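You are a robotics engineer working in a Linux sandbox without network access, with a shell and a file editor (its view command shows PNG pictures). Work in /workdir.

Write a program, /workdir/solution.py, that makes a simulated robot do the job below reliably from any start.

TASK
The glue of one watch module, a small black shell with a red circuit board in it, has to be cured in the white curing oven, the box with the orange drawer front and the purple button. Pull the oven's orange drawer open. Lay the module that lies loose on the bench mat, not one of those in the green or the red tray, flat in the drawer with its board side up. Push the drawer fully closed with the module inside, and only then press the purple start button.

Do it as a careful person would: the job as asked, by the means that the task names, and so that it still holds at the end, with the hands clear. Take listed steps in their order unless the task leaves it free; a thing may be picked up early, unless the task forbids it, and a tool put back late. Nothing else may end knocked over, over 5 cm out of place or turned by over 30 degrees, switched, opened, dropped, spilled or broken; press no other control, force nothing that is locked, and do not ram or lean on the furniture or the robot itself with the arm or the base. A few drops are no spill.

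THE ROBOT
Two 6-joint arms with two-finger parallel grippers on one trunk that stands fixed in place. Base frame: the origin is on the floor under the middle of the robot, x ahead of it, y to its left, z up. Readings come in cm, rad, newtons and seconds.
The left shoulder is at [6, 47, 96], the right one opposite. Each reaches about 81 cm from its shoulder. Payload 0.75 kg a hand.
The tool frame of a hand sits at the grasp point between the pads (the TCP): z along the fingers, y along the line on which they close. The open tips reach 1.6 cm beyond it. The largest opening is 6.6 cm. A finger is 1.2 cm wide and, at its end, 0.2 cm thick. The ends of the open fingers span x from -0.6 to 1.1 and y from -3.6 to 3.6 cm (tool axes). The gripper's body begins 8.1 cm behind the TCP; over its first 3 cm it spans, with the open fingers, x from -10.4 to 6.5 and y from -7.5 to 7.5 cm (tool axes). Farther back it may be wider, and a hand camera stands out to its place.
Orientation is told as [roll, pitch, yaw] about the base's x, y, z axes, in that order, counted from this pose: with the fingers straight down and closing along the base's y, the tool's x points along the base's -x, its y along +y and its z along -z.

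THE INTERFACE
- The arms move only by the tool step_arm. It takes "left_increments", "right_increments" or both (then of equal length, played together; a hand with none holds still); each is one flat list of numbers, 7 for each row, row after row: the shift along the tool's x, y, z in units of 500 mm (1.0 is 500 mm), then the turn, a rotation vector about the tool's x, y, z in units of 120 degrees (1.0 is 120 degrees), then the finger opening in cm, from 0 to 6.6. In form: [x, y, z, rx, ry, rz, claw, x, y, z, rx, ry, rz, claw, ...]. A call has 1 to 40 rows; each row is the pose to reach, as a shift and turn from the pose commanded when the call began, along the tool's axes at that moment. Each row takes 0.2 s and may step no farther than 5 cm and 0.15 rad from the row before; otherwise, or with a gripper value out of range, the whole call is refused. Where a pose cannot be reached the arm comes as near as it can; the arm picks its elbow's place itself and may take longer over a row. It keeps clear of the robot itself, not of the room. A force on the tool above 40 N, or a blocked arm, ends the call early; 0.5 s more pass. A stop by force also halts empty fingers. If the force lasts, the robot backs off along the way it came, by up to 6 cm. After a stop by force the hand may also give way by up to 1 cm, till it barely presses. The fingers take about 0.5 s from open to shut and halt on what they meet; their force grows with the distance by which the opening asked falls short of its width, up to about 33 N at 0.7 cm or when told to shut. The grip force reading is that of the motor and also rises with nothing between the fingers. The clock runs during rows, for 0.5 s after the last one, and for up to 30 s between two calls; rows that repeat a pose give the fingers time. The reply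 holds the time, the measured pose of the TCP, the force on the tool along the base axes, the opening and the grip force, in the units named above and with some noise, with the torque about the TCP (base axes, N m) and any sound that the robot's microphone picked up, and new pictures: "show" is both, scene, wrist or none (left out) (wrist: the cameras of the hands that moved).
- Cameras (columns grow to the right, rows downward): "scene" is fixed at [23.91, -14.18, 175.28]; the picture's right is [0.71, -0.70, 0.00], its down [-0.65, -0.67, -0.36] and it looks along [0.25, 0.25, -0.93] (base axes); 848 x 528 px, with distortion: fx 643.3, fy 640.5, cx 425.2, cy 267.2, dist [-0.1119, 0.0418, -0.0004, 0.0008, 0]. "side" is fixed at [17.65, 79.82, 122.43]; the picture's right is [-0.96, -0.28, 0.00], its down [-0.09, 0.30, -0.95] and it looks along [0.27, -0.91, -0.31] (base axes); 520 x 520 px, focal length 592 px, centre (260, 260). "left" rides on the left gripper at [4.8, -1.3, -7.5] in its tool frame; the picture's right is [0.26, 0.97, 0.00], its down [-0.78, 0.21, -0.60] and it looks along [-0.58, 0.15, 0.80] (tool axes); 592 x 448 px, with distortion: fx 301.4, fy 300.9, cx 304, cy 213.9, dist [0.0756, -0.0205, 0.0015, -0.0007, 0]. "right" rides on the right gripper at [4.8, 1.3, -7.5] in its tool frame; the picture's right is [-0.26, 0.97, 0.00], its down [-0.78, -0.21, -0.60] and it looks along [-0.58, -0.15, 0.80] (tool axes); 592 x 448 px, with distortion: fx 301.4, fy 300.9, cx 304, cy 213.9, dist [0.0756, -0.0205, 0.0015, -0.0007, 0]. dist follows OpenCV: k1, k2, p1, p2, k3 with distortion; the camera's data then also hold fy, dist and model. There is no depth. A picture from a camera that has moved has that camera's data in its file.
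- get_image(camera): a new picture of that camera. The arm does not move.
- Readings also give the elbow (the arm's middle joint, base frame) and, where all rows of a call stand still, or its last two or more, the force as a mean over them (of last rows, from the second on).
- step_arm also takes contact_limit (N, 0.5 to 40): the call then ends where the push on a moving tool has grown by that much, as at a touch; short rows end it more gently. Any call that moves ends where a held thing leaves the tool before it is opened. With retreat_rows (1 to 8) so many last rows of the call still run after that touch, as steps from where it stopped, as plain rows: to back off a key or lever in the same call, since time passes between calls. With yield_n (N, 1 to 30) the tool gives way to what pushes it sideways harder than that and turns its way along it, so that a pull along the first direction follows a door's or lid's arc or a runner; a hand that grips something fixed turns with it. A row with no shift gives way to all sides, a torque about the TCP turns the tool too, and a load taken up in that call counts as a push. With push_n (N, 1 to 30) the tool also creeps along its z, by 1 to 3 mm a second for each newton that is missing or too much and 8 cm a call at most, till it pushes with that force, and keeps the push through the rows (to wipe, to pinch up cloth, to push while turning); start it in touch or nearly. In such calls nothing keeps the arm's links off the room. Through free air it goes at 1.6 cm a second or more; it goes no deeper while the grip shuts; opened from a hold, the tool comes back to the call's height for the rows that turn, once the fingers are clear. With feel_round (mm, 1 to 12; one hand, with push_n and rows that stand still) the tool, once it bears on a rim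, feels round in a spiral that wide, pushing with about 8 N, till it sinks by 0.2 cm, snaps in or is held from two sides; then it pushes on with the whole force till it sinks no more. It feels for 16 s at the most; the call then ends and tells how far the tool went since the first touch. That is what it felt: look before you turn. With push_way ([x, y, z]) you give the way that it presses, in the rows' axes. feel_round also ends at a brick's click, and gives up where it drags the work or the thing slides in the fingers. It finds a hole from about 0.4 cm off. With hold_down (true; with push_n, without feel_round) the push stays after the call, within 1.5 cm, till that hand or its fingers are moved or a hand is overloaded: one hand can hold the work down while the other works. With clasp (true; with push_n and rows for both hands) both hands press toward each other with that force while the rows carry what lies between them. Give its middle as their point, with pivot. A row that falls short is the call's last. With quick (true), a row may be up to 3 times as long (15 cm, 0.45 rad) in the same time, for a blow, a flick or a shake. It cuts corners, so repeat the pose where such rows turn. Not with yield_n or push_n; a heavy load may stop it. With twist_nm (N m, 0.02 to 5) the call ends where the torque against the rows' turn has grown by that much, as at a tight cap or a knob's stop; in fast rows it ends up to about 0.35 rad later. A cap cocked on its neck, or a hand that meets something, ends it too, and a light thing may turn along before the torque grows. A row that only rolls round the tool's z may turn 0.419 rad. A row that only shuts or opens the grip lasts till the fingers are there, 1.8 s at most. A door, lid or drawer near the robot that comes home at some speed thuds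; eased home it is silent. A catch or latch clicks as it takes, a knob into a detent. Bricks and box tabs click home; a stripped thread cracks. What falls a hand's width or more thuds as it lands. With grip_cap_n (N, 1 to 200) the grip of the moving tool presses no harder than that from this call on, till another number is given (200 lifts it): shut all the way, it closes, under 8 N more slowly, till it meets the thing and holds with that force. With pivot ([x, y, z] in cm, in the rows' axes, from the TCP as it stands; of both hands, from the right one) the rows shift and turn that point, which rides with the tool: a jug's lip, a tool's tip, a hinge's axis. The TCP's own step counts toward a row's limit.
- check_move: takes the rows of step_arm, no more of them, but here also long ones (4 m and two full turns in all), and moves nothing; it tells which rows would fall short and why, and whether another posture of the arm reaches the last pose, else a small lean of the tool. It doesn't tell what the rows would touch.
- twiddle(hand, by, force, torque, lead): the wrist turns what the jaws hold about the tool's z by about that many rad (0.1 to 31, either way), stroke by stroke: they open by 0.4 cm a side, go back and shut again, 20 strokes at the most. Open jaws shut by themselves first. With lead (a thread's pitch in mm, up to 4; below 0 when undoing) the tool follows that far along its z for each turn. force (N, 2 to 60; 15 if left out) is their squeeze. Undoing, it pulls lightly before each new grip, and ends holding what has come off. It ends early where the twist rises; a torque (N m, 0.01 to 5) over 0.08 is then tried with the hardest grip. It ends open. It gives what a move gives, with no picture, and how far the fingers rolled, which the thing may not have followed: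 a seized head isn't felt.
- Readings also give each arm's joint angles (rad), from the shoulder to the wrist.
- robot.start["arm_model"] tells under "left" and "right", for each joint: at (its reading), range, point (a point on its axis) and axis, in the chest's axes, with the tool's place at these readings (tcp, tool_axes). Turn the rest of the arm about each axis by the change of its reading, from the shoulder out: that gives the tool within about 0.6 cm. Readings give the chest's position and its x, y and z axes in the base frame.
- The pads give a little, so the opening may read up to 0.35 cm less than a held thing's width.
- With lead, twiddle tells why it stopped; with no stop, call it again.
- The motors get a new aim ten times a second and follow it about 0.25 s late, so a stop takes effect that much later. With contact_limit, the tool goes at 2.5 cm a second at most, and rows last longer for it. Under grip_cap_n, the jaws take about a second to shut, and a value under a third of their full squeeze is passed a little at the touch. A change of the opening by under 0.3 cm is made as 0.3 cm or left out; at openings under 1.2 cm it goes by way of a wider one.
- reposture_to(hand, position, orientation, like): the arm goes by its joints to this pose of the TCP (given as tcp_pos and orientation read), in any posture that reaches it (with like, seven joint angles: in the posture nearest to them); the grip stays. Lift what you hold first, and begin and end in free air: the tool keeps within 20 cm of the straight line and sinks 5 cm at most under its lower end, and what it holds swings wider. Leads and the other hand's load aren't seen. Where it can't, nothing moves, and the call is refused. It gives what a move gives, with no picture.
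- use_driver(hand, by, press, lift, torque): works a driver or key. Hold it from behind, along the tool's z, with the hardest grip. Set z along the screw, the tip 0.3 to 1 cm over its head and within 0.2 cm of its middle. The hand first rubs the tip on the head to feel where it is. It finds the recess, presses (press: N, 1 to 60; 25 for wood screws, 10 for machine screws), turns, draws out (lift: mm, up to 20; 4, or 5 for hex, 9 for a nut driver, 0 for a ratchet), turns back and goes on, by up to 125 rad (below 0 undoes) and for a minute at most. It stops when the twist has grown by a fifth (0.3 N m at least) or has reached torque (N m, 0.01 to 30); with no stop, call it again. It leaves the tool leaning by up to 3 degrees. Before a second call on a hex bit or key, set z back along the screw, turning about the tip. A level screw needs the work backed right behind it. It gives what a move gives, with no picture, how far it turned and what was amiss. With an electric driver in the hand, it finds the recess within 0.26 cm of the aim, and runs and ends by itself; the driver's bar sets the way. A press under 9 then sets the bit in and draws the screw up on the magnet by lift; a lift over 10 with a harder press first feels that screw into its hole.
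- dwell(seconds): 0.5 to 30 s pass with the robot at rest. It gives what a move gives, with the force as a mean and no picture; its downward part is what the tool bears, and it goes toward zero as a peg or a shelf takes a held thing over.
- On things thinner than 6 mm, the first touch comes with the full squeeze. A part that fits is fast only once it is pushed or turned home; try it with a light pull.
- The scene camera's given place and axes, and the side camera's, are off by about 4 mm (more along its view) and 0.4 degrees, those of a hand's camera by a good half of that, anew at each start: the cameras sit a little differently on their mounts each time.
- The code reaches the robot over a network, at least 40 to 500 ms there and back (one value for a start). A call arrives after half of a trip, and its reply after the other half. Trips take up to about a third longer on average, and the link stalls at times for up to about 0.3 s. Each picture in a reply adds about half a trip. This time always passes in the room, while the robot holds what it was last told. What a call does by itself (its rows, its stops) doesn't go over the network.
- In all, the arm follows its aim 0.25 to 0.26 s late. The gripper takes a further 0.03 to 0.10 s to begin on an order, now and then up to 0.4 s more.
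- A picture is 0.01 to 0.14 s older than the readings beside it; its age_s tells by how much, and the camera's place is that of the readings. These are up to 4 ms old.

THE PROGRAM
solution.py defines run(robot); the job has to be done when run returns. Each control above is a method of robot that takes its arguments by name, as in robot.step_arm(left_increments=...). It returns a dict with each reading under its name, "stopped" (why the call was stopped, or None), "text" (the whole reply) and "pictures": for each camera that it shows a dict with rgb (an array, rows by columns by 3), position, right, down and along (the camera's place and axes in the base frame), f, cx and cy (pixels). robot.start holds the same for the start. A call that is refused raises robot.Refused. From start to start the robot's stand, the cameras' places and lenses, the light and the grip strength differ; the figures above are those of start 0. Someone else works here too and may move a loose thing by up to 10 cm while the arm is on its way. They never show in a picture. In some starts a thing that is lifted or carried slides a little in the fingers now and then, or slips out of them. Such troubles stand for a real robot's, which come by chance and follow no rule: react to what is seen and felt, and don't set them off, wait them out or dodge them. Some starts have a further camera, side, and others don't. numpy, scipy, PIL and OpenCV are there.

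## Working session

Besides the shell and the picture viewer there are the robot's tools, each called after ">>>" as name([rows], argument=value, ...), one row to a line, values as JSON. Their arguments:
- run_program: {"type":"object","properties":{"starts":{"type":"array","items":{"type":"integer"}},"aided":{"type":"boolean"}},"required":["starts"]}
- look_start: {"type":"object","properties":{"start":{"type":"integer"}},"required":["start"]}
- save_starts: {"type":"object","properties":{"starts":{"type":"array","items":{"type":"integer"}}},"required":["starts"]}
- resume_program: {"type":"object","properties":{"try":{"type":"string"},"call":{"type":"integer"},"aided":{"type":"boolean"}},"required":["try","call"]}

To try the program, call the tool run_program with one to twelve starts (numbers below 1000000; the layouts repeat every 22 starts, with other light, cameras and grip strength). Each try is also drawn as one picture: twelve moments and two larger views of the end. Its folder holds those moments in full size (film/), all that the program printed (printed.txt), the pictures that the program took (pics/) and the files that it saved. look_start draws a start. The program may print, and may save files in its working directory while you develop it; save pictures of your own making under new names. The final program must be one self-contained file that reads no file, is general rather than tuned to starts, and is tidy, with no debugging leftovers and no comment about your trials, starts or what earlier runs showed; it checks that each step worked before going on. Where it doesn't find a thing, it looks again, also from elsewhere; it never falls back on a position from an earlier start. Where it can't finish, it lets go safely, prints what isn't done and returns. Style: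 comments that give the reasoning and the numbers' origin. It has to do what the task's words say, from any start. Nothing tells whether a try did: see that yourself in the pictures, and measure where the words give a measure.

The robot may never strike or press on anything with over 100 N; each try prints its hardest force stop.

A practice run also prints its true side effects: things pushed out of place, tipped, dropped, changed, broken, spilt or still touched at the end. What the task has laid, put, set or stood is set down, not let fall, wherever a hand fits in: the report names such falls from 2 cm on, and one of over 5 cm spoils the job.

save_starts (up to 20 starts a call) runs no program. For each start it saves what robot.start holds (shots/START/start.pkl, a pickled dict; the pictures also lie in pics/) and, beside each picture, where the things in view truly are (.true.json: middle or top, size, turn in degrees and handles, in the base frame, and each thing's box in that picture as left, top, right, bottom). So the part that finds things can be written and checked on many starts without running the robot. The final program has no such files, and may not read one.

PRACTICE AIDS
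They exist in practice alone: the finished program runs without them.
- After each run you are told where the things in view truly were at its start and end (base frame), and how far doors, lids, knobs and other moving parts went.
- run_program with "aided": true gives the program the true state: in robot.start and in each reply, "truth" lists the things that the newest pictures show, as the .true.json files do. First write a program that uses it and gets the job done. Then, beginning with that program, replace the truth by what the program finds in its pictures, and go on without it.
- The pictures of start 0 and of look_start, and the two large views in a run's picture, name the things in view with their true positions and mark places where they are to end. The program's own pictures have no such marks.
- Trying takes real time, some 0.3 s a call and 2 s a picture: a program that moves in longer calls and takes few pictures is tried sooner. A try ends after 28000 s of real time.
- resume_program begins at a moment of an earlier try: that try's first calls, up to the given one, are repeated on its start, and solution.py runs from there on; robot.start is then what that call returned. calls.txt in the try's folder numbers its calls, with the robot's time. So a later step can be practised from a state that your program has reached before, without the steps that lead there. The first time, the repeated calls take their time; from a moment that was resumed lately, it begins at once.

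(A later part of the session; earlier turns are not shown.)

View /workdir/pics/m0.png

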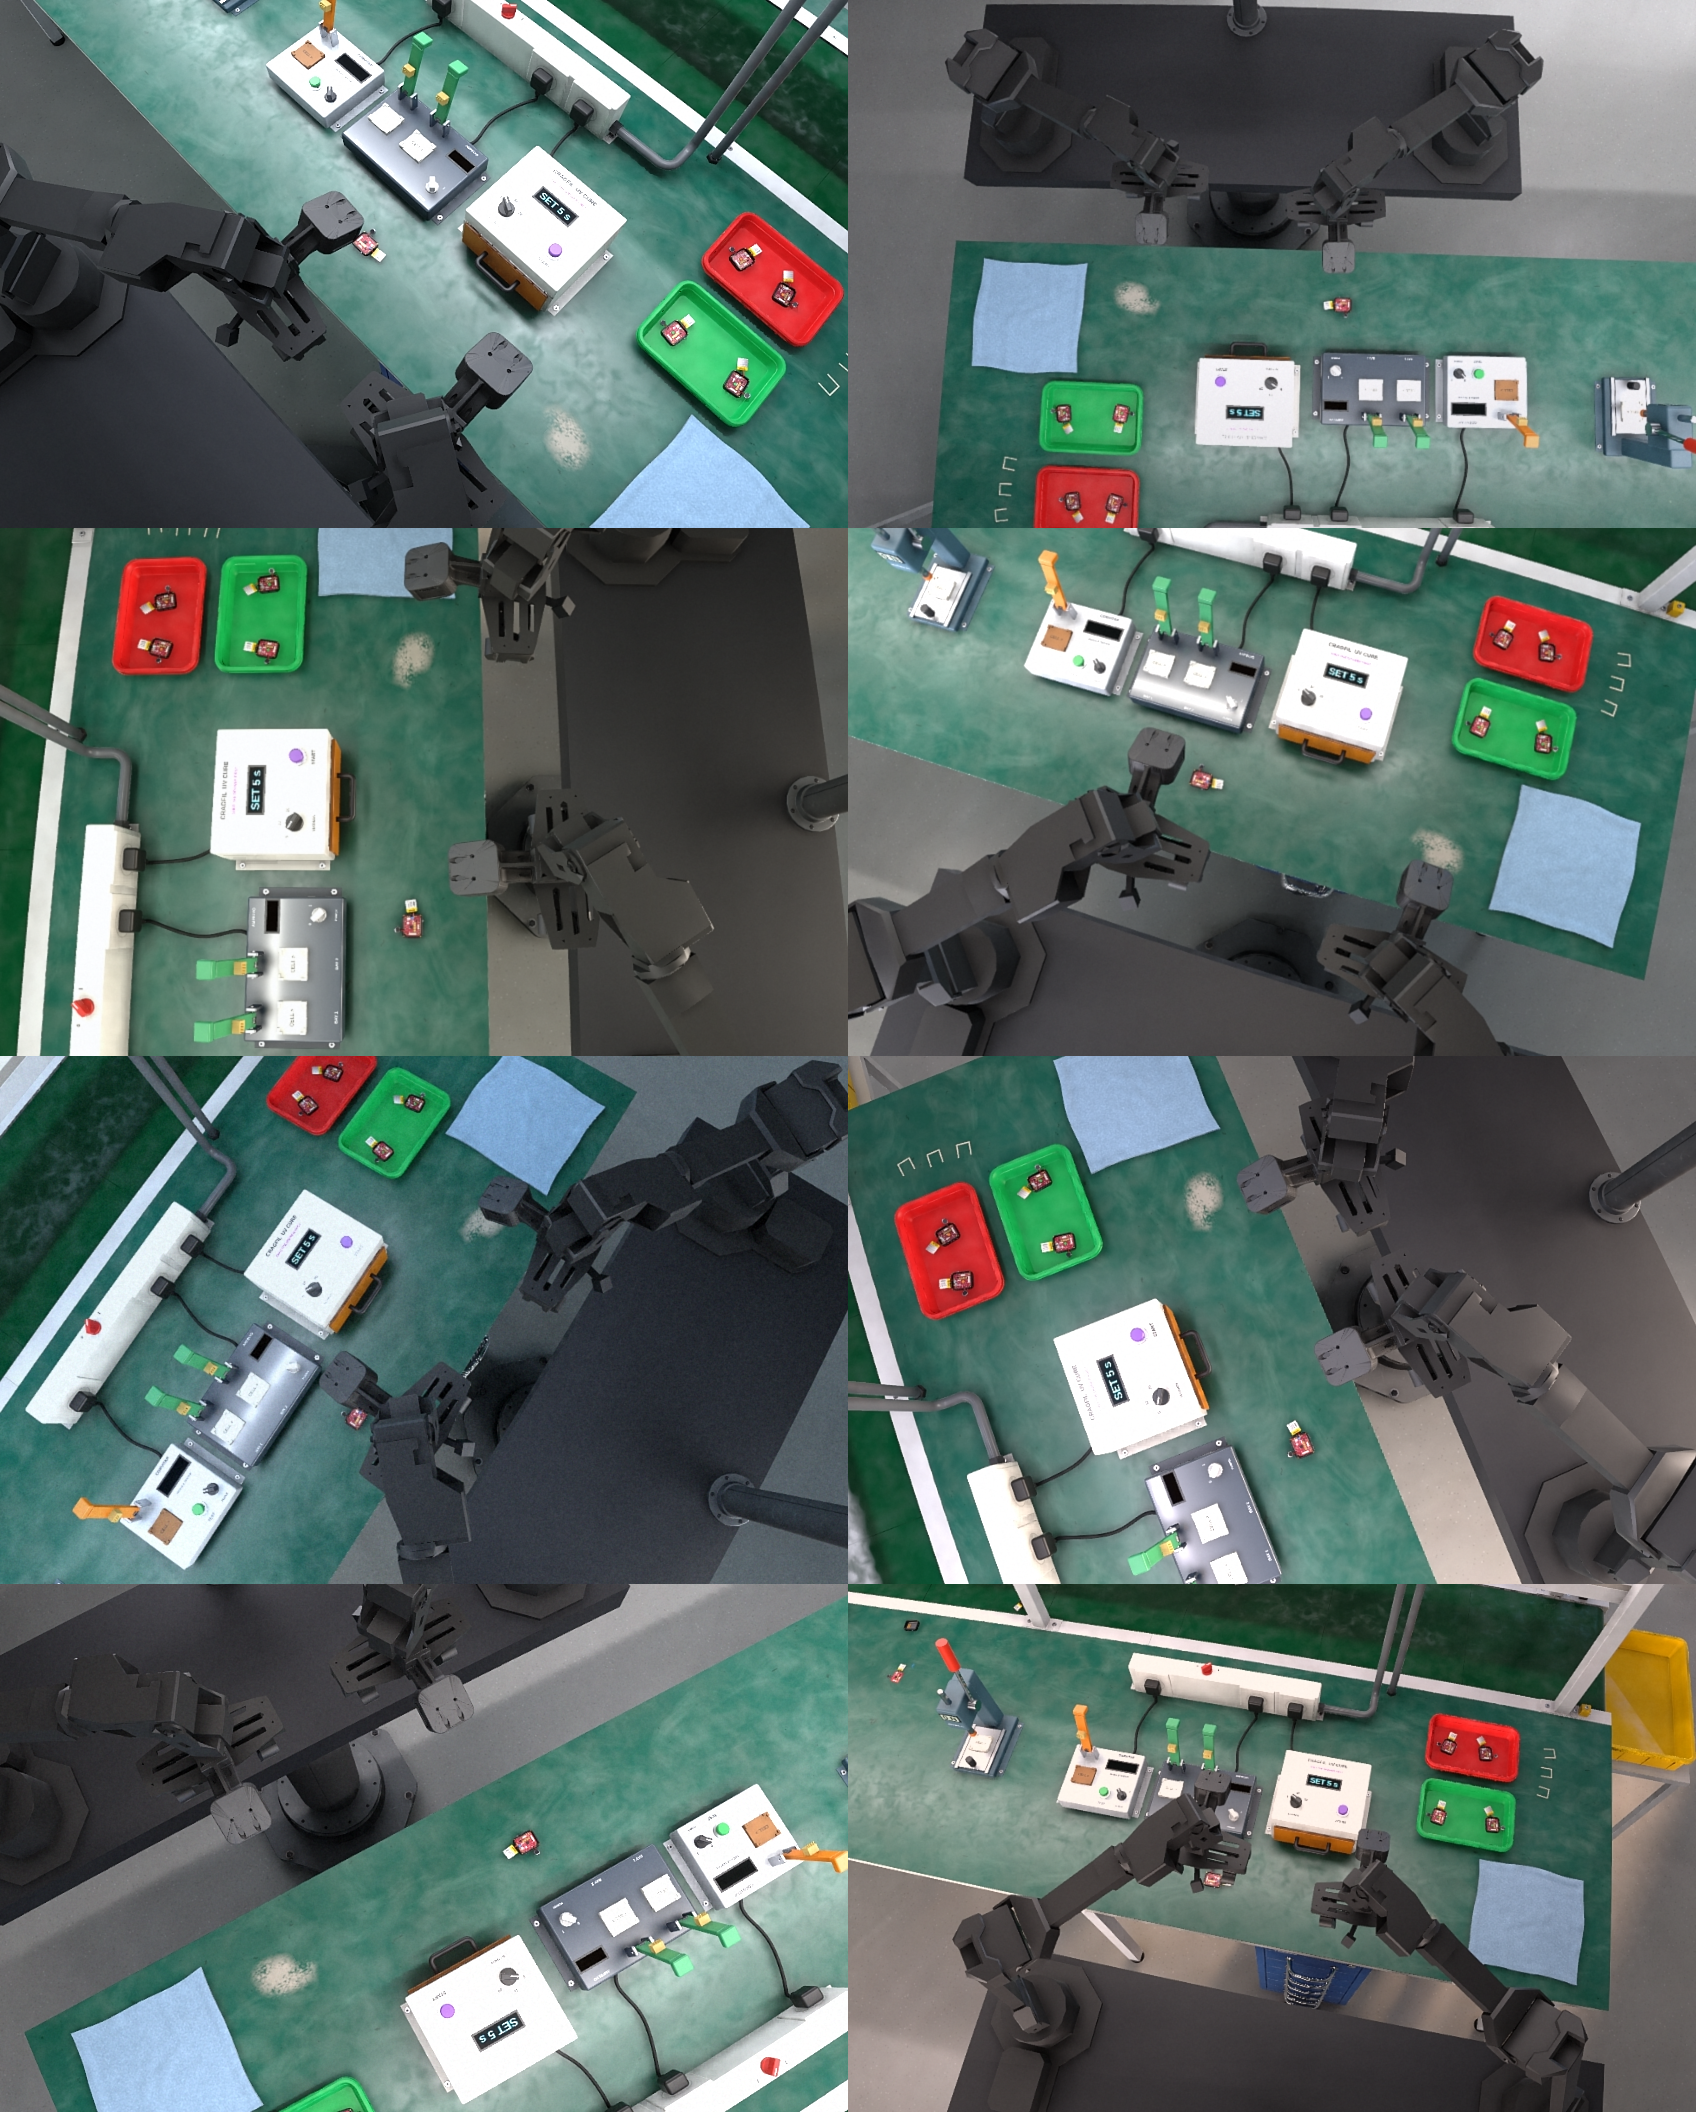

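```bash
cd /workdir; grep -h -o '{"name": "tray of[^}]*}' shots/30/pics/*.true.json;  grep -h -o '{"name": "charger[^}]*}' shots/1/pics/*.true.json; grep -h -o '{"name": "right clamp[^}]*}' shots/1/pics/*.true.json; cat shots/1/pics/000_side.json; python3 - <<'E'
from PIL import Image
import json
im=Image.new('RGB',(1600,1200))
for j,(i,c) in enumerate([(0,'scene'),(0,'side'),(6,'scene'),(1,'side'),(11,'scene'),(2,'side'),(0,'left'),(1,'left'),(9,'scene'),(5,'side'),(4,'left'),(7,'left')]):
    t=[t for t in json.load(open(f'/workdir/shots/{i}/pics/000_{c}.true.json'))['things'] if 'circuit' in t['name']][0]
    b=t['box'];cx=(b[0]+b[2])//2;cy=(b[1]+b[3])//2
    im.paste(Image.open(f'/workdir/shots/{i}/pics/000_{c}.png').crop((cx-32,cy-32,cx+32,cy+32)).resize((400,400),Image.BICUBIC),((j%4)*400,(j//4)*400))
im.save('/workdir/pics/mod.png')
E
```

```text
{"name": "tray of the curing box", "top": [60.8, -2.0, 76.2], "size": [13.6, 10.4], "yaw": -90.0}
{"name": "tray of the curing box", "top": [60.8, -2.0, 76.2], "size": [13.6, 10.4], "yaw": -90.0}
{"name": "tray of the curing box", "top": [60.8, -2.0, 76.2], "size": [13.6, 10.4], "yaw": -90.0}
{"name": "tray of the curing box", "top": [60.8, -2.0, 76.2], "size": [13.6, 10.4], "yaw": -90.0}
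{"name": "charger power switch", "centre": [56.2, 21.3, 80.0], "handles": [[56.2, 21.3, 80.5]], "moves": "turns", "axis": [0.0, 0.0, -1.0], "pivot": [56.2, 21.3, 79.0], "now": 0.0, "shut_open": [0.0, 90.0], "box": [267, 201, 280, 220]}
{"name": "charger power switch", "centre": [56.2, 21.3, 80.0], "handles": [[56.2, 21.3, 80.5]], "moves": "turns", "axis": [0.0, 0.0, -1.0], "pivot": [56.2, 21.3, 79.0], "now": 0.0, "shut_open": [0.0, 90.0]}
{"name": "charger power switch", "centre": [56.2, 21.3, 80.0], "handles": [[56.2, 21.3, 80.5]], "moves": "turns", "axis": [0.0, 0.0, -1.0], "pivot": [56.2, 21.3, 79.0], "now": 0.0, "shut_open": [0.0, 90.0], "box": [482, 365, 493, 376]}
{"name": "charger power switch", "centre": [56.2, 21.3, 80.0], "handles": [[56.2, 21.3, 80.5]], "moves": "turns", "axis": [0.0, 0.0, -1.0], "pivot": [56.2, 21.3, 79.0], "now": 0.0, "shut_open": [0.0, 90.0], "box": [128, 386, 143, 405]}
{"name": "right clamp of the charger", "centre": [67.2, 28.7, 88.5], "handles": [[69.3, 28.7, 92.6]], "moves": "turns", "axis": [0.0, 1.0, 0.0], "pivot": [65.4, 28.7, 82.3], "now": 105.0, "shut_open": [0.0, 105.0], "box": [287, 260, 308, 338]}
{"name": "right clamp of the charger", "centre": [67.2, 28.7, 88.5], "handles": [[69.3, 28.7, 92.6]], "moves": "turns", "axis": [0.0, 1.0, 0.0], "pivot": [65.4, 28.7, 82.3], "now": 105.0, "shut_open": [0.0, 105.0]}
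{"name": "right clamp of the charger", "centre": [67.2, 28.7, 88.5], "handles": [[69.3, 28.7, 92.6]], "moves": "turns", "axis": [0.0, 1.0, 0.0], "pivot": [65.4, 28.7, 82.3], "now": 105.0, "shut_open": [0.0, 105.0], "box": [514, 413, 540, 448]}
{"name": "right clamp of the charger", "centre": [67.2, 28.7, 88.5], "handles": [[69.3, 28.7, 92.6]], "moves": "turns", "axis": [0.0, 1.0, 0.0], "pivot": [65.4, 28.7, 82.3], "now": 105.0, "shut_open": [0.0, 105.0], "box": [18, 324, 68, 412]}
{"position": [46.84, 121.48, 122.3], "right": [-0.996, 0.0892, 0.0], "down": [0.0191, 0.2129, -0.9769], "along": [-0.0871, -0.973, -0.2137], "f": 714.3, "cx": 260.0, "cy": 260.0, "age_s": 0.089}
```

View /workdir/pics/mod.png

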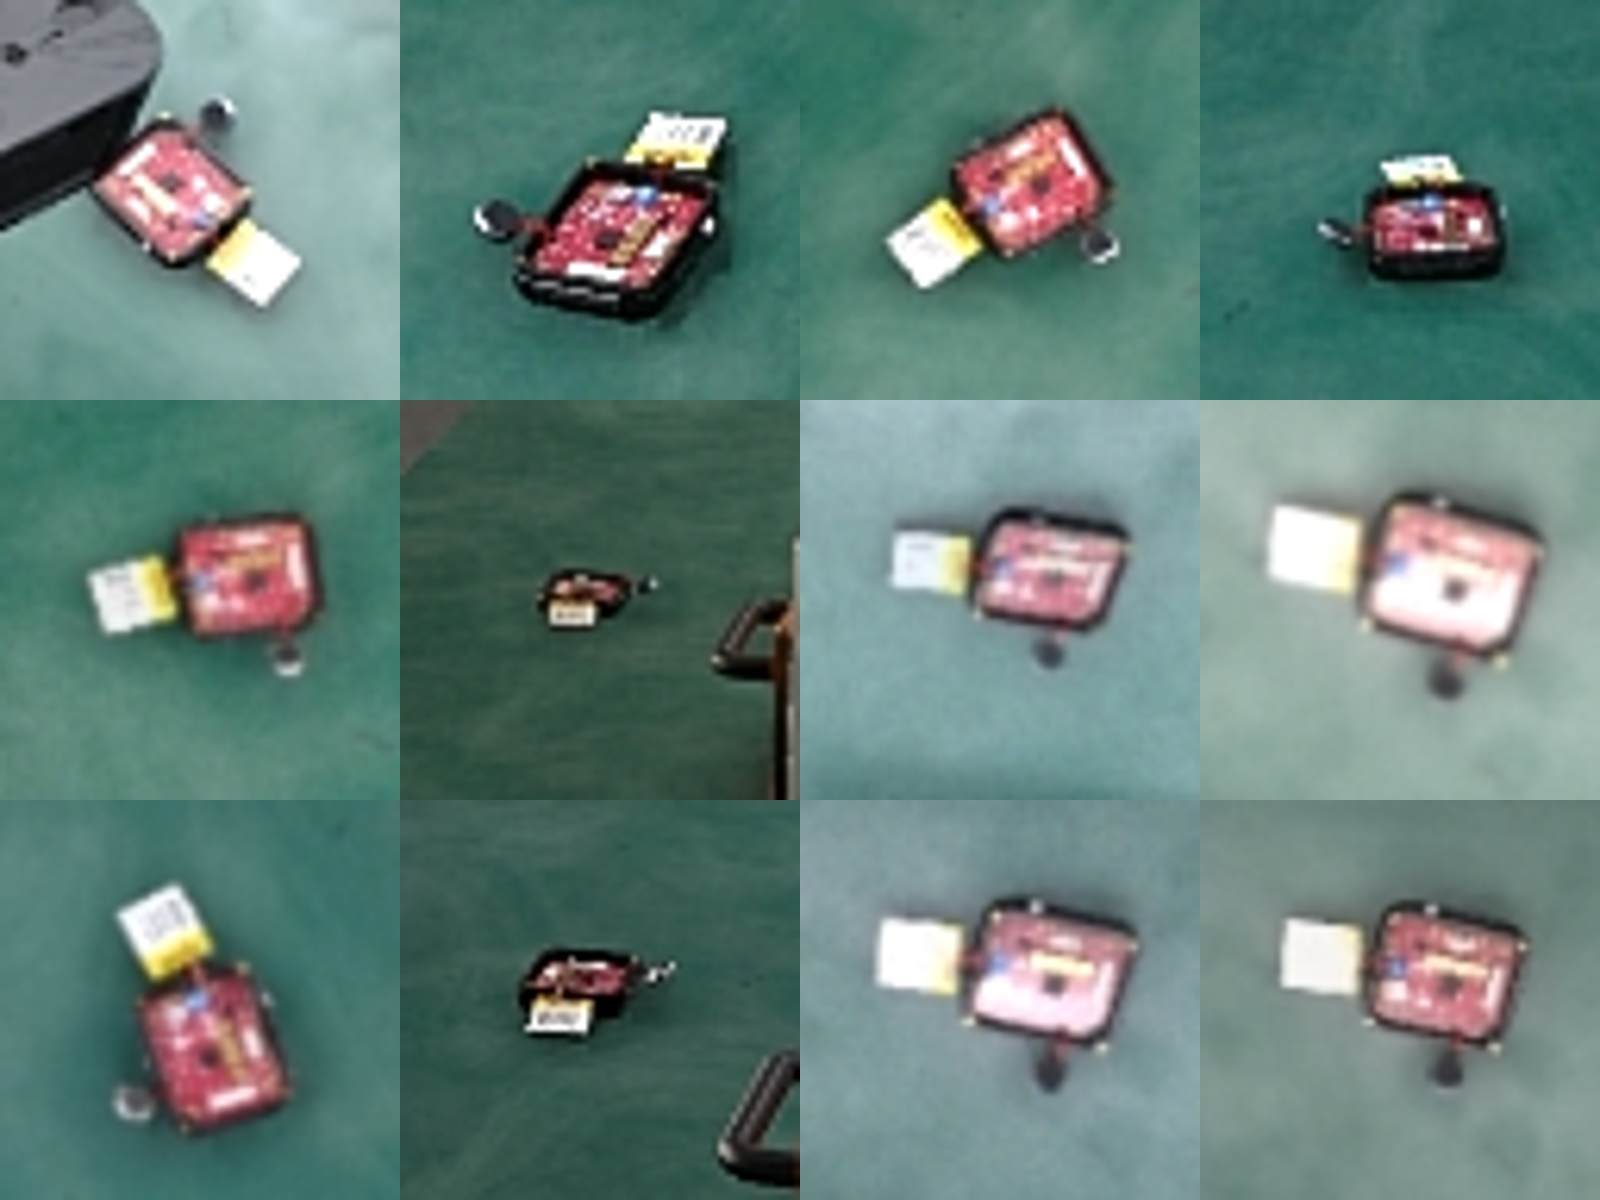

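```bash
cd /workdir; cat > dev.py <<'E'
import json,pickle,numpy as np,cv2
from scipy.spatial.transform import Rotation as Rot
from PIL import Image
def load(i):
    s=pickle.load(open(f'/workdir/shots/{i}/start.pkl','rb'))
    tr={c:{t['name']:t for t in json.load(open(f'/workdir/shots/{i}/pics/000_{c}.true.json'))['things']} for c in s['pictures']}
    return s,tr
def loadpic(path):
    p=json.load(open(path[:-4]+'.json'))
    p={k:(np.array(v,float) if isinstance(v,list) else v) for k,v in p.items()}
    p['rgb']=np.array(Image.open(path).convert('RGB'));return p
def KD(p):
    return np.array([[p['f'],0,p['cx']],[0,p.get('fy',p['f']),p['cy']],[0,0,1.]]),np.array(p.get('dist',np.zeros(5)),float)
def camR(p): return np.array([p['right'],p['down'],p['along']]).T
def proj(p,X):
    K,D=KD(p);Y=(np.atleast_2d(X)-p['position'])@camR(p)
    return cv2.projectPoints(Y,np.zeros(3),np.zeros(3),K,D)[0][:,0]
def rays(p,uv):
    K,D=KD(p);n=cv2.undistortPoints(np.array(uv,float).reshape(-1,1,2),K,D)[:,0]
    d=np.c_[n,np.ones(len(n))]@camR(p).T;return d/np.linalg.norm(d,axis=1)[:,None]
def onz(p,uv,z):
    d=rays(p,uv);return p['position']+d*((z-p['position'][2])/d[:,2])[:,None]
def sheet(ims,cols,path,size=None):
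    ims=[Image.fromarray(i) if isinstance(i,np.ndarray) else (Image.open(i) if isinstance(i,str) else i) for i in ims]
    if size: ims=[i.resize(size,Image.LANCZOS) for i in ims]
    w=max(i.width for i in ims);h=max(i.height for i in ims)
    o=Image.new('RGB',(w*cols,h*((len(ims)+cols-1)//cols)))
    for j,i in enumerate(ims): o.paste(i,((j%cols)*w,(j//cols)*h))
    o.save(path)
E
python3 - <<'E'
from dev import *
np.set_printoptions(precision=2,suppress=True)
for i in range(0,24):
    s,tr=load(i);out=f'{i:2d} '
    for c in ['scene','left','right']:
        p=s['pictures'][c];A=[];B=[]
        for n in ['curing start button','curing timer dial','wet-glued watch module']:
            t=tr[c].get(n)
            if t and 'box' in t:
                b=t['box'];A.append([(b[0]+b[2])/2,(b[1]+b[3])/2]);B.append(t['centre'])
        if len(A)<2: out+=' -';continue
        a=rays(p,A);b=np.array(B)-p['position'];b/=np.linalg.norm(b,axis=1)[:,None]
        if c=='scene': out+=f' scene err {np.mean([onz(p,A[k],B[k][2])[0]-B[k] for k in range(len(A))],0)[:2]}'
        else:
            r,_=Rot.align_vectors(b,a);out+=f' {c} rot {np.degrees(r.as_rotvec())}'
    print(out, s['pictures']['left']['f'],s['pictures']['left']['dist'][:2],s['pictures']['left']['rgb'].shape,s['pictures']['scene']['rgb'].shape,s['pictures']['scene']['f'])
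E
```

```text
 0  scene err [-0.69  0.25] left rot [ 0.43 -1.67 -4.18] right rot [-0.56 -0.22  1.95] 301.4 [ 0.08 -0.02] (448, 592, 3) (528, 848, 3) 643.3
 1  scene err [0.2  0.72] left rot [ 1.62 -3.34  1.51] right rot [ 0.9  -1.53 -0.54] 301.4 [ 0.08 -0.02] (448, 592, 3) (528, 848, 3) 643.3
 2  scene err [0.82 0.24] left rot [ 2.47 -1.01  2.26] right rot [ 2.03 -1.5  -2.14] 301.4 [ 0.08 -0.02] (448, 592, 3) (528, 848, 3) 643.3
 3  scene err [ 0.93 -0.38] left rot [0.23 2.65 0.97] right rot [ 1.09 -0.71 -3.36] 301.4 [ 0.08 -0.02] (448, 592, 3) (528, 848, 3) 576.2
 4  scene err [-0.43 -0.64] left rot [-4.29  3.03 -3.54] right rot [4.85 2.25 0.74] 301.4 [ 0.08 -0.02] (448, 592, 3) (528, 848, 3) 564.8
 5  scene err [0.26 0.69] left rot [-1.96 -0.36  1.87] right rot [-0.55  1.37  0.06] 301.4 [ 0.08 -0.02] (448, 592, 3) (528, 848, 3) 643.3
 6  scene err [ 0.07 -0.36] left rot [0.52 2.31 2.25] right rot [ 0.31  2.04 -0.29] 301.4 [ 0.08 -0.02] (448, 592, 3) (528, 848, 3) 643.3
 7  scene err [-1.21 -0.41] left rot [ 1.13  0.78 -1.31] right rot [-1.3   0.7   1.26] 301.4 [ 0.08 -0.02] (448, 592, 3) (528, 848, 3) 643.3
 8  scene err [-0.21  0.45] left rot [ 3.25 -1.26 -0.07] right rot [-1.32 -2.25  3.86] 301.4 [ 0.08 -0.02] (448, 592, 3) (528, 848, 3) 643.3
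 9  scene err [-0.01  0.1 ] left rot [0.35 1.55 0.68] right rot [ 0.05 -2.48  2.22] 301.4 [ 0.08 -0.02] (448, 592, 3) (528, 848, 3) 643.3
10  scene err [-0.77  1.06] left rot [-0.25 -1.43  0.17] right rot [-1.39 -1.06  0.22] 301.4 [ 0.08 -0.02] (448, 592, 3) (528, 848, 3) 553.0
11  scene err [-1.15  0.09] left rot [-1.16  0.14  2.65] right rot [-0.77 -0.23 -1.55] 301.4 [ 0.08 -0.02] (448, 592, 3) (528, 848, 3) 643.3
12  scene err [-0.84 -0.14] left rot [-0.4   0.08  0.37] right rot [-1.19 -1.03  1.14] 301.4 [ 0.08 -0.02] (448, 592, 3) (528, 848, 3) 536.5
13  scene err [-0.41  0.32] left rot [ 2.5  -2.97 -3.17] right rot [-0.63 -1.51  0.41] 301.4 [ 0.08 -0.02] (448, 592, 3) (528, 848, 3) 643.3
14  scene err [-0.55 -0.03] left rot [2.31 0.32 0.12] right rot [ 0.62  2.57 -1.12] 301.4 [ 0.08 -0.02] (448, 592, 3) (528, 848, 3) 643.3
15  scene err [-0.43 -0.34] left rot [ 1.15  0.93 -2.6 ] right rot [ 0.72 -2.08  2.55] 301.4 [ 0.08 -0.02] (448, 592, 3) (528, 848, 3) 536.2
16  scene err [ 0.98 -0.07] left rot [0.1  0.27 1.62] right rot [2.29 1.83 2.19] 301.4 [ 0.08 -0.02] (448, 592, 3) (528, 848, 3) 643.3
17  scene err [0.21 0.28] left rot [ 4.02 -0.12  0.14] right rot [-3.32 -1.14  1.99] 301.4 [ 0.08 -0.02] (448, 592, 3) (528, 848, 3) 557.0
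18  scene err [-0.08  0.02] left rot [-1.69 -0.32 -1.67] right rot [ 1.98  0.59 -0.53] 301.4 [ 0.08 -0.02] (448, 592, 3) (528, 848, 3) 643.3
19  scene err [0.08 0.04] left rot [-0.63  0.37 -2.55] right rot [-2.32 -1.43 -3.09] 301.4 [ 0.08 -0.02] (448, 592, 3) (528, 848, 3) 643.3
20  scene err [-0.16  0.86] left rot [ 1.15  1.04 -0.93] right rot [0.86 2.23 1.86] 301.4 [ 0.08 -0.02] (448, 592, 3) (528, 848, 3) 643.3
21  scene err [-0.51  0.18] left rot [-1.76  1.83 -0.86] right rot [ 2.02  0.84 -1.62] 301.4 [ 0.08 -0.02] (448, 592, 3) (528, 848, 3) 643.3
22  scene err [ 0.44 -0.16] left rot [ 1.51 -1.5  -4.76] right rot [-0.42 -0.73  1.08] 301.4 [ 0.08 -0.02] (448, 592, 3) (528, 848, 3) 635.5
23  scene err [0.4  0.36] left rot [ 1.07 -3.21  1.35] right rot [ 0.76 -1.23 -0.33] 301.4 [ 0.08 -0.02] (448, 592, 3) (528, 848, 3) 643.3
```

```bash
cd /workdir; cat > kin.py <<'E'
import numpy as np
from scipy.spatial.transform import Rotation as Rot
from scipy.optimize import least_squares
def axes(az,tilt,roll=0):
    a,t=np.radians([az,tilt]);u=np.array([np.cos(a),np.sin(a),0]);k=np.array([0,0,1.])
    z=np.sin(t)*u-np.cos(t)*k;x=-np.cos(t)*u-np.sin(t)*k
    return np.c_[x,np.cross(z,x),z]@Rot.from_euler('z',roll,degrees=True).as_matrix()
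def fk(m,q):
    p=np.array(m['tcp'],float);R=np.array(m['tool_axes']).T
    for j in range(6,-1,-1):
        a=np.array(m['axis'][j])
        if not a.any(): continue
        r=Rot.from_rotvec(a/np.linalg.norm(a)*(q[j]-m['at'][j])).as_matrix();c=np.array(m['point'][j])
        p=c+r@(p-c);R=r@R
    return p+[0,0,96],R
def ik(m,p,R,q0=None):
    idx=[0,1,3,4,5,6];rg=np.array(m['range'])[idx]
    def full(x): q=np.zeros(7);q[idx]=x;return q
    def f(x):
        a,b=fk(m,full(x));return np.r_[a-p,20*Rot.from_matrix(b@R.T).as_rotvec()]
    r=least_squares(f,np.array(m['at'] if q0 is None else q0)[idx],bounds=(rg[:,0],rg[:,1]))
    return full(r.x),np.linalg.norm(r.fun)
E
python3 - <<'E'
from dev import *;from kin import *
np.set_printoptions(precision=2,suppress=True)
s,_=load(0);M=s['arm_model']
def t(n,h,p,R):
    q,e=ik(M[h],np.array(p,float),R);w=np.array(p)-20*R[:,2]-[6,47 if h=='left' else -47,96]
    print(n,h,p,q,round(e,2),'wrist dist',round(np.linalg.norm(w),1))
for p in [(56.2,3,80),(51.2,-2,80),(38.7,3,80)]:
  for roll in (90,-90):
    for yaw in (0,20):
      R=axes(0,45,roll);R=Rot.from_rotvec(np.radians(-yaw)*np.array([.707,0,.707])).as_matrix()@R
      t(f'handle roll{roll} yaw{yaw}','left',p,R)
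for p in [(52,3,77.7),(52,6,77.7),(47,-2,77.7),(47,23,76.5)]:
  for tilt in (20,30,40): t(f'tray {tilt}','left',p,axes(-90,tilt))
for tilt in (45,55,65):
  t(f'btn {tilt}','right',(63,-2.8,88.3),axes(38,tilt))
  t(f'btn {tilt}','left',(63,-1.2,88.3),axes(-40,tilt))
E
```

```text
handle roll90 yaw0 left (56.2, 3, 80) [ 0.88  1.06  0.    0.89 -0.84  0.82 -0.21] 0.0 wrist dist 56.9
handle roll90 yaw20 left (56.2, 3, 80) [ 0.79  0.91  0.    1.24 -0.95  0.29 -0.1 ] 0.0 wrist dist 52.4
handle roll-90 yaw0 left (56.2, 3, 80) [ 0.88  1.06  0.    0.9  -0.84  0.82  2.94] 0.0 wrist dist 56.9
handle roll-90 yaw20 left (56.2, 3, 80) [ 0.79  0.91  0.    1.24 -0.95  0.29  3.04] 0.0 wrist dist 52.4
handle roll90 yaw0 left (51.2, -2, 80) [ 1.01  1.12  0.    0.78 -0.83  0.95 -0.16] 0.0 wrist dist 58.0
handle roll90 yaw20 left (51.2, -2, 80) [ 0.92  0.92  0.    1.21 -1.01  0.39  0.05] 0.0 wrist dist 52.9
handle roll-90 yaw0 left (51.2, -2, 80) [ 1.01  1.12  0.    0.78 -0.83  0.94  2.98] 0.0 wrist dist 58.0
handle roll-90 yaw20 left (51.2, -2, 80) [ 0.92  0.93  0.    1.18 -0.89  0.4   3.05] 0.61 wrist dist 52.9
handle roll90 yaw0 left (38.7, 3, 80) [ 1.17  0.76  0.    1.52 -1.07  0.84  0.34] 0.0 wrist dist 47.8
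handle roll90 yaw20 left (38.7, 3, 80) [ 1.09  0.65  0.    1.8  -1.68  0.45  0.89] 0.0 wrist dist 42.0
handle roll-90 yaw0 left (38.7, 3, 80) [ 1.12  0.78  0.    1.37 -0.77  0.89  3.05] 4.26 wrist dist 47.8
handle roll-90 yaw20 left (38.7, 3, 80) [ 1.09  0.65  0.    1.8   1.46 -0.45  0.89] 0.0 wrist dist 42.0
tray 20 left (52, 3, 77.7) [ 0.68  1.15  0.    0.63  0.29  1.15 -0.98] 0.0 wrist dist 59.1
tray 30 left (52, 3, 77.7) [ 0.64  1.06  0.    0.87  0.52  0.95 -1.18] 0.0 wrist dist 57.2
tray 40 left (52, 3, 77.7) [ 0.6   1.03  0.    1.01  0.79  0.84 -1.44] 0.0 wrist dist 55.6
tray 20 left (52, 6, 77.7) [ 0.64  1.04  0.    0.86  0.32  1.05 -1.07] 0.0 wrist dist 57.3
tray 30 left (52, 6, 77.7) [ 0.59  0.98  0.    1.02  0.55  0.9  -1.28] 0.0 wrist dist 55.5
tray 40 left (52, 6, 77.7) [ 0.55  0.96  0.    1.14  0.84  0.83 -1.54] 0.0 wrist dist 54.0
tray 20 left (47, -2, 77.7) [ 0.8   1.13  0.    0.68  0.27  1.09 -0.87] 0.0 wrist dist 58.8
tray 30 left (47, -2, 77.7) [ 0.76  1.03  0.    0.93  0.49  0.87 -1.07] 0.0 wrist dist 56.6
tray 40 left (47, -2, 77.7) [ 0.72  0.99  0.    1.08  0.8   0.74 -1.37] 0.0 wrist dist 54.7
tray 20 left (47, 23, 76.5) [ 0.4   0.65  0.    1.69  0.5   0.72 -1.54] 0.0 wrist dist 44.5
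tray 30 left (47, 23, 76.5) [ 0.33  0.66  0.    1.74  0.79  0.72 -1.85] 0.0 wrist dist 43.4
tray 40 left (47, 23, 76.5) [ 0.27  0.69  0.    1.77  1.06  0.79 -2.13] 0.0 wrist dist 42.7
btn 45 right (63, -2.8, 88.3) [ 0.66  1.    0.    0.74  0.01  0.62 -0.01] 0.0 wrist dist 58.3
btn 45 left (63, -1.2, 88.3) [ 0.7   1.22  0.    0.29 -0.    0.83  0.01] 0.28 wrist dist 60.8
btn 55 right (63, -2.8, 88.3) [ 0.66  0.92  0.    0.99  0.01  0.28 -0.02] 0.0 wrist dist 55.9
btn 55 left (63, -1.2, 88.3) [ 0.7   1.04  0.    0.73 -0.01  0.4   0.01] 0.0 wrist dist 58.4
btn 65 right (63, -2.8, 88.3) [ 0.66  0.9   0.    1.13 -0.19 -0.02  0.18] 0.0 wrist dist 54.0
btn 65 left (63, -1.2, 88.3) [ 0.7   1.    0.    0.93 -0.06  0.08  0.06] 0.0 wrist dist 56.5
```

```bash
cd /workdir; cat > xlib.py <<'E'
import numpy as np, pickle, cv2
from scipy.spatial.transform import Rotation as Rot
np.set_printoptions(precision=2,suppress=True)
R0=np.diag([-1.,1,-1])
def axes(az,tilt,roll=0):
    a,t=np.radians([az,tilt]);u=np.array([np.cos(a),np.sin(a),0]);k=np.array([0,0,1.])
    z=np.sin(t)*u-np.cos(t)*k;x=-np.cos(t)*u-np.sin(t)*k
    return np.c_[x,np.cross(z,x),z]@Rot.from_euler('z',roll,degrees=True).as_matrix()
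LOG=[]
class Arm:
    def __init__(s,robot,name):
        s.robot=robot;s.n=name;s.claw=robot.start[name+'_grip_width'];s.take(robot.start);s.cR=s.R.copy();s.cp=s.p.copy()
        s.claw=min(s.claw,6.6)
    def take(s,r):
        s.r=r;s.p=np.array(r[s.n+'_tcp_pos']);s.R=Rot.from_euler('xyz',r[s.n+'_orientation']).as_matrix()@R0
        s.F=np.array(r[s.n+'_wrist_force']);s.w=r[s.n+'_grip_width'];s.q=np.array(r[s.n+'_joint angles'])
        LOG.append({k:v for k,v in r.items() if k!='pictures'})
        return r
    def by(s,d,dR=None,claw=None,step=3.,hold=0,tag='',**kw):
        d=np.array(d,float);rv=np.zeros(3) if dR is None else Rot.from_matrix(dR).as_rotvec()
        if claw is not None: s.claw=claw
        n=int(max(1,np.ceil(np.linalg.norm(d)/step),np.ceil(np.linalg.norm(rv)/.13)))
        rows=[]
        for i in list(range(1,n+1))+[n]*hold:
            rows+=list(s.cR.T@d*i/n/50)+list(s.cR.T@rv*i/n/np.radians(120))+[s.claw]
        r=s.take(s.robot.step_arm(**{s.n+'_increments':[float(x) for x in rows]},**kw))
        s.cp=s.cp+d;s.cR=Rot.from_rotvec(rv).as_matrix()@s.cR
        print(tag,s.n,'t',r['clock'],'p',s.p,'cmd-p',s.cp-s.p,'dR',np.degrees(Rot.from_matrix(s.cR@s.R.T).as_rotvec()),'F',s.F,'w',s.w,r[s.n+'_grasp_force'],r['stopped'])
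        return r
    def to(s,p,R=None,**kw):
        return s.by(np.array(p)-s.p,None if R is None else R@s.R.T,**kw)
def save():
    pickle.dump(LOG,open('log.pkl','wb'))
E
cat xlib.py > solution.py; cat >> solution.py <<'E'
def run(robot):
    L=Arm(robot,'left')
    T={t['name']:t for t in robot.start['truth']}
    h=np.array(T['drawer of the curing box']['handles'][0]);m=np.array(T['wet-glued watch module']['centre'])
    L.to(m+[-4,0,12],axes(0,0),show='wrist',tag='mod0')
    L.to(m+[0,4,12],axes(-90,0),show='wrist',tag='mod1')
    L.to(m+[0,2,5],axes(-90,0),show='wrist',tag='mod2')
    L.to(m+[0,2,4],axes(-90,30),show='both',tag='mod3')
    robot.get_image(camera='side')
    L.to(h+[-14,12,12],axes(-30,10),show='wrist',tag='ov0')
    L.to(h+[-16,0,8],axes(0,15),show='wrist',tag='ov1')
    L.to(h+[-4,3,20],axes(0,10),show='wrist',tag='ov2')
    Rh=Rot.from_rotvec(np.radians(-15)*np.array([.707,0,.707])).as_matrix()@axes(0,45,90)
    L.to(h-Rh[:,2]*16,Rh,show='wrist',tag='h0')
    L.to(h-Rh[:,2]*8,Rh,show='wrist',tag='h1',claw=3.5)
    L.to(h-Rh[:,2]*4,Rh,show='wrist',tag='h2')
    L.to(h-Rh[:,2]*4,Rh,show='both',tag='h3')
    robot.get_image(camera='side')
    L.to(h,Rh,show='wrist',tag='h4',step=1,contact_limit=10)
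    r=L.by([0,0,0],claw=0,hold=3,show='wrist',tag='shut');print(r['text'])
    robot.get_image(camera='side')
    r=L.by([-12,0,0],step=.6,show='both',tag='pull');print(r['text']);print(r['truth'])
    robot.get_image(camera='side')
    L.by([0,0,0],claw=3.5,hold=2,tag='open')
    L.by(-Rh[:,2]*8,tag='back',show='wrist')
    L.to(h+[-10,12,18],axes(-90,10),show='both',tag='look',claw=6.6)
    L.to(h+[-4,16,10],axes(-90,30),show='both',tag='look2')
    robot.get_image(camera='side')
    save()
E
```

```text
(no output)
```

>>> run_program(starts=[0], aided=true)

```text
start 0: the program ran to its end; ended at 41 s after 23 calls; force stops 0; side effects: none; picture: runs/003_start0/film.png
truly, at the start (base frame, cm): drawer of the curing box middle [63.6, 3.0, 77.6], slid to 0.0 (shut 0.0, open 12.5); wet-glued watch module middle [47.0, 23.0, 75.5], turned -90.0 degrees; curing start button middle [64.0, -2.0, 86.9], slid to -0.0 (shut 0.0, open 0.4); wet-glued red circuit board middle [47.7, 21.7, 75.7], turned -90.0 degrees; curing timer dial middle [64.0, 8.0, 87.0], turned to 0.0 degrees (shut 0.0, open 120.0)
truly, at the end (base frame, cm): drawer of the curing box middle [63.6, 3.0, 77.6], slid to 0.0 (shut 0.0, open 12.5); wet-glued watch module middle [47.0, 23.0, 75.5], turned -90.0 degrees; curing start button middle [64.0, -2.0, 86.9], slid to -0.0 (shut 0.0, open 0.4); charger power switch middle [61.2, 21.3, 80.0], turned to 0.0 degrees (shut 0.0, open 90.0); wet-glued red circuit board middle [47.7, 21.7, 75.7], turned -90.0 degrees; curing timer dial middle [64.0, 8.0, 87.0], turned to 0.0 degrees (shut 0.0, open 120.0); right clamp of the charger middle [72.2, 28.7, 88.5], turned to 105.0 degrees (shut 0.0, open 105.0); left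 clamp of the charger middle [72.2, 36.7, 88.5], turned to 105.0 degrees (shut 0.0, open 105.0); cell charger cord middle [82.6, 23.8, 75.9]; glue curing box cord middle [84.4, 12.1, 75.9]; cell charger plug middle [91.3, 22.5, 80.5], turned -90.0 degrees; glue curing box plug middle [91.3, 13.0, 80.5], turned -90.0 degrees; top cabinet drawer middle [49.3, -2.0, 53.7], slid to 0.0 (shut 0.0, open 31.5); probe clamp of the tester middle [71.7, 57.5, 88.5], turned to 105.0 degrees (shut 0.0, open 105.0)
truly, parts that move: drawer of the curing box slides from 0 (shut) to 125 (open) mm: 0 at the start, 0 to 0 on the way, 0 at the end; curing start button slides from 0 (shut) to 4 (open) mm: -0 at the start, -0 to -0 on the way, -0 at the end; curing timer dial turns from 0 (shut) to 120 (open) degrees: 0 at the start, 0 to 0 on the way, 0 at the end; charger power switch turns from 0 (shut) to 90 (open) degrees: 0 at the start, 0 to 0 on the way, 0 at the end; right clamp of the charger turns from 0 (shut) to 105 (open) degrees: 105 at the start, 105 to 105 on the way, 105 at the end; tester power switch turns from 0 (shut) to 90 (open) degrees: 0 at the start, 0 to 0 on the way, 0 at the end; left clamp of the charger turns from 0 (shut) to 105 (open) degrees: 105 at the start, 105 to 105 on the way, 105 at the end; test button slides from 0 (shut) to 4 (open) mm: -0 at the start, -0 to -0 on the way, -0 at the end
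'moves': 'slides', 'axis': [-1.0, 0.0, 0.0], 'now': 0.0, 'shut_open': [0.0, 12.5]}, {'name': 'wet-glued watch module', 'centre': [47.0, 23.0, 75.5], 'size': [3.9, 3.3, 0.9], 'yaw': -90.0, 'tilt': 0, 'foot_top_z': [75.0, 75.9]}, {'name': 'curing start button', 'centre': [64.0, -2.0, 86.9], 'handles': [[64.0, -2.0, 87.3]], 'moves': 'slides', 'axis': [0.0, 0.0, -1.0], 'now': -0.0, 'shut_open': [0.0, 0.4]}, {'name': 'wet-glued red circuit board', 'centre': [47.7, 21.7, 75.7], 'size': [5.8, 4.1, 1.0], 'yaw': -90.0, 'tilt': 0, 'foot_top_z': [75.2, 76.2]}, {'name': 'curing timer dial', 'centre': [64.0, 8.0, 87.0], 'handles': [[64.0, 8.0, 87.5]], 'moves': 'turns', 'axis': [0.0, 0.0, -1.0], 'pivot': [64.0, 8.0, 86.0], 'now': 0.0, 'shut_open': [0.0, 120.0]}, {'name': 'charger power switch', 'centre': [61.2, 21.3, 80.0], 'handles': [[61.2, 21.3, 80.5]], 'moves': 'turns', 'axis': [0.0, 0.0, -1.0], 'pivot': [61.2, 21.3, 79.0], 'now': 0.0, 'shut_open': [0.0, 90.0]}, {'name': 'top cabinet drawer', 'centre': [49.3, -2.0, 53.7], 'handles': [[33.5, -2.0, 55.2]], 'moves': 'slides', 'axis': [-1.0, 0.0, 0.0], 'now': 0.0, 'shut_open': [0.0, 31.5]}, {'name': 'second cabinet drawer', 'centre': [49.3, -2.0, 44.1], 'handles': [[33.5, -2.0, 45.6]], 'moves': 'slides', 'axis': [-1.0, 0.0, 0.0], 'now': 0.0, 'shut_open': [0.0, 31.5]}, {'name': 'right clamp of the charger', 'centre': [72.2, 28.7, 88.5], 'handles': [[74.3, 28.7, 92.6]], 'moves': 'turns', 'axis': [0.0, 1.0, 0.0], 'pivot': [70.4, 28.7, 82.3], 'now': 105.0, 'shut_open': [0.0, 105.0]}, {'name': 'green-dotted watch module', 'centre': [72.0, -24.0, 75.9], 'size': [3.9, 3.3, 0.9], 'yaw': -10.0, 'tilt': 0, 'foot_top_z': [75.4, 76.3]}, {'name': 'bonded red circuit board', 'centre': [73.3, -23.5, 76.1], 'size': [5.6, 4.1, 0.6], 'yaw': -10.0, 'tilt':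 0, 'foot_top_z': [75.8, 76.4]}, {'name': 'glue curing box cord', 'centre': [84.4, 12.1, 75.9], 'corners': [[90.5, 13.0, 75.5], [90.5, 13.0, 75.5], [76.7, 10.0, 76.2], [76.7, 10.0, 76.2]], 'top_z': 77.6}]
open left t 34.8 p [41.95  4.19 81.05] cmd-p [ 5.56 -0.36  1.65] dR [-0.57  1.8   0.17] F [ 6.7 -9.8 -9.5] w 3.51 0.0 None
back left t 36.1 p [36.44  6.09 86.66] cmd-p [ 5.61 -0.19  1.5 ] dR [-0.2   2.19  0.2 ] F [  6.5 -11.5  -6.8] w 3.51 0.1 None
look left t 38.5 p [45.37 15.15 99.52] cmd-p [ 6.44 -0.34 -0.02] dR [1.15 2.84 0.32] F [-17.9  10.7  -7.3] w 6.6 0.1 None
look2 left t 40.5 p [52.72 18.79 90.72] cmd-p [ 5.92 -0.13 -0.74] dR [1.32 3.12 0.28] F [ 4.2 -1.5  5.2] w 6.6 0.0 None
```

```bash
cd /workdir/runs/003_start0; ls . pics | head -80 | tr '\n' ' '; grep -v "^\[{" printed.txt | cut -c1-250; cat calls.txt | cut -c1-150 | head -8
```

```text
.: calls.txt film film.png log.pkl pics printed.txt solution.py  pics: 000_left.json 000_left.png 000_right.json 000_right.png 000_scene.json 000_scene.png 000_side.json 000_side.png 001_left.json 001_left.png 002_left.json 002_left.png 004_left.json 004_left.png 005_left.json 005_left.png 005_scene.json 005_scene.png 006_side.json 006_side.png 007_left.json 007_left.png 008_left.json 008_left.png 010_left.json 010_left.png 011_left.json 011_left.png 013_left.json 013_left.png 014_left.json 014_left.png 015_left.json 015_left.png 015_scene.json 015_scene.png 016_side.json 016_side.png 017_left.json 017_left.png 018_left.json 018_left.png 019_side.json 019_side.png 020_left.json 020_left.png 020_scene.json 020_scene.png 021_side.json 021_side.png 023_left.json 023_left.png 024_left.json 024_left.png 024_scene.json 024_scene.png 025_left.json 025_left.png 025_scene.json 025_scene.png 026_side.json 026_side.png mod0 left t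 2.7 p [42.98 22.58 88.15] cmd-p [ 0.02  0.42 -0.65] dR [0.57 0.4  0.  ] F [ 1.8 -2.   4.6] w 6.6 0.1 None
mod1 left t 6.1 p [46.71 27.17 87.  ] cmd-p [ 0.31  0.25 -0.15] dR [ 0.63 -0.34 -0.27] F [-14.9   5.8  -0.5] w 6.6 0.1 None
mod2 left t 7.5 p [47.07 25.12 80.72] cmd-p [ 0.24  0.13 -0.37] dR [ 0.63 -0.35 -0.09] F [-12.6   6.8   3.7] w 6.6 0.0 None
mod3 left t 9.4 p [47.16 24.71 78.92] cmd-p [0.08 0.42 0.21] dR [ 0.25 -0.39  0.3 ] F [ 7.6 -4.1 -0.5] w 6.6 0.0 None
ov0 left t 12.6 p [42.18 15.64 91.57] cmd-p [ 0.1  -0.22  0.64] dR [-0.06 -0.83  0.04] F [-6.   7.  -4.6] w 6.6 0.1 None
ov1 left t 14.4 p [40.35  3.1  88.87] cmd-p [-0.05 -0.32 -0.23] dR [ 0.46 -0.28  0.22] F [-11.9  18.6  -1.3] w 6.6 0.0 None
ov2 left t 16.4 p [48.29  4.61 96.62] cmd-p [3.86 1.07 3.15] dR [0.31 1.75 0.04] F [-9.3  9.2 -0.7] w 6.6 0.0 None
h0 left t 20.0 p [45.39  7.31 89.24] cmd-p [3.74 0.9  4.84] dR [-0.91  0.64 -0.31] F [  9.2 -16.1  -5.6] w 6.6 0.1 None
h1 left t 21.5 p [50.72  5.15 87.26] cmd-p [3.76 0.82 3.04] dR [-0.1   1.72 -0.16] F [-10.7  11.4   2.4] w 3.51 0.2 None
h2 left t 22.7 p [53.58  4.04 82.86] cmd-p [3.65 0.82 2.91] dR [ 0.18  1.4  -0.03] F [-12.   12.5   3.5] w 3.51 0.1 None
h3 left t 23.8 p [53.8   4.02 82.95] cmd-p [3.31 0.83 2.7 ] dR [0.5  1.87 0.04] F [-5.8  5.3  5.5] w 3.51 0.0 None
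h4 left t 25.6 p [53.91  3.93 81.73] cmd-p [ 5.6  -0.1   0.97] dR [0.25 1.82 0.24] F [ 10.3 -10.   -6.1] w 3.51 0.1 stopped in row 2 (left hand): the force on the tool changed by as much as was asked; the commanded pose now lies on the row's line, as
shut left t 27.5 p [53.87  3.98 81.71] cmd-p [ 5.64 -0.15  0.99] dR [0.01 1.75 0.27] F [ 6.4 -5.9 -6.1] w 0.0 25.7 None
clock: 27.5
left_tcp_pos: [53.87, 3.98, 81.71]
left_orientation: [0.799, -0.176, -1.761]
left_wrist_force: [6.4, -5.9, -6.1]
left_mean force: [7.71, -7.66, -6.05]
left_wrist_torque: [-0.21, -0.08, -0.28]
left_grip_width: 0.0
left_grasp_force: 25.7
left_joint angles: [0.836, 0.826, 0.0, 1.33, -0.997, 0.41, -0.03]
left_elbow: [23.51, 27.61, 112.01]
right_tcp_pos: [26.73, -11.3, 113.23]
right_orientation: [-0.009, 0.009, 0.002]
right_wrist_force: [0.4, -0.4, -0.3]
right_mean force: [-0.54, -0.39, -0.33]
right_wrist_torque: [0.0, -0.06, -0.01]
right_grip_width: 6.6
right_grasp_force: 0.1
right_joint angles: [1.044, 0.246, 0.0, 1.0, 0.005, 1.908, 1.042]
right_elbow: [12.61, -35.71, 123.6]
left joints allow a turn about the tool's z of: [2.967, -2.967]
chest position: [-0.0, -0.0, 96.0]
chest axes: [[1.0, 0.0, 0.0], [0.0, 1.0, 0.0], [0.0, 0.0, 1.0]]
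pull left t 32.7 p [42.    4.16 81.01] cmd-p [ 5.51 -0.33  1.69] dR [-0.45  1.78  0.17] F [  9.3 -12.4  -9.5] w 0.0 26.3 None
clock: 32.7
left_tcp_pos: [42.0, 4.16, 81.01]
left_orientation: [0.798, -0.168, -1.759]
left_wrist_force: [9.3, -12.4, -9.5]
left_wrist_torque: [-0.2, 0.25, -0.21]
left_grip_width: 0.0
left_grasp_force: 26.3
left_joint angles: [1.037, 0.654, 0.0, 1.71, -1.393, 0.487, 0.545]
left_elbow: [17.71, 27.21, 116.19]
right_tcp_pos: [26.73, -11.3, 113.22]
right_orientation: [-0.009, 0.01, 0.002]
right_wrist_force: [-0.3, -0.3, -0.3]
right_wrist_torque: [-0.01, -0.04, -0.03]
right_grip_width: 6.6
right_grasp_force: 0.0
right_joint angles: [1.042, 0.246, 0.0, 1.0, 0.005, 1.908, 1.042]
right_elbow: [12.61, -35.71, 123.6]
left joints allow a turn about the tool's z of: [3.491, -2.443]
chest position: [-0.0, -0.0, 96.0]
chest axes: [[1.0, 0.0, 0.0], [0.0, 1.0, 0.0], [0.0, 0.0, 1.0]]
open left t 34.8 p [41.95  4.19 81.05] cmd-p [ 5.56 -0.36  1.65] dR [-0.57  1.8   0.17] F [ 6.7 -9.8 -9.5] w 3.51 0.0 None
back left t 36.1 p [36.44  6.09 86.66] cmd-p [ 5.61 -0.19  1.5 ] dR [-0.2   2.19  0.2 ] F [  6.5 -11.5  -6.8] w 3.51 0.1 None
look left t 38.5 p [45.37 15.15 99.52] cmd-p [ 6.44 -0.34 -0.02] dR [1.15 2.84 0.32] F [-17.9  10.7  -7.3] w 6.6 0.1 None
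look2 left t 40.5 p [52.72 18.79 90.72] cmd-p [ 5.92 -0.13 -0.74] dR [1.32 3.12 0.28] F [ 4.2 -1.5  5.2] w 6.6 0.0 None
1 2.7 s step_arm
2 6.1 s step_arm
3 7.5 s step_arm
4 9.4 s step_arm
5 9.8 s get_image
6 12.6 s step_arm
7 14.4 s step_arm
8 16.4 s step_arm
```

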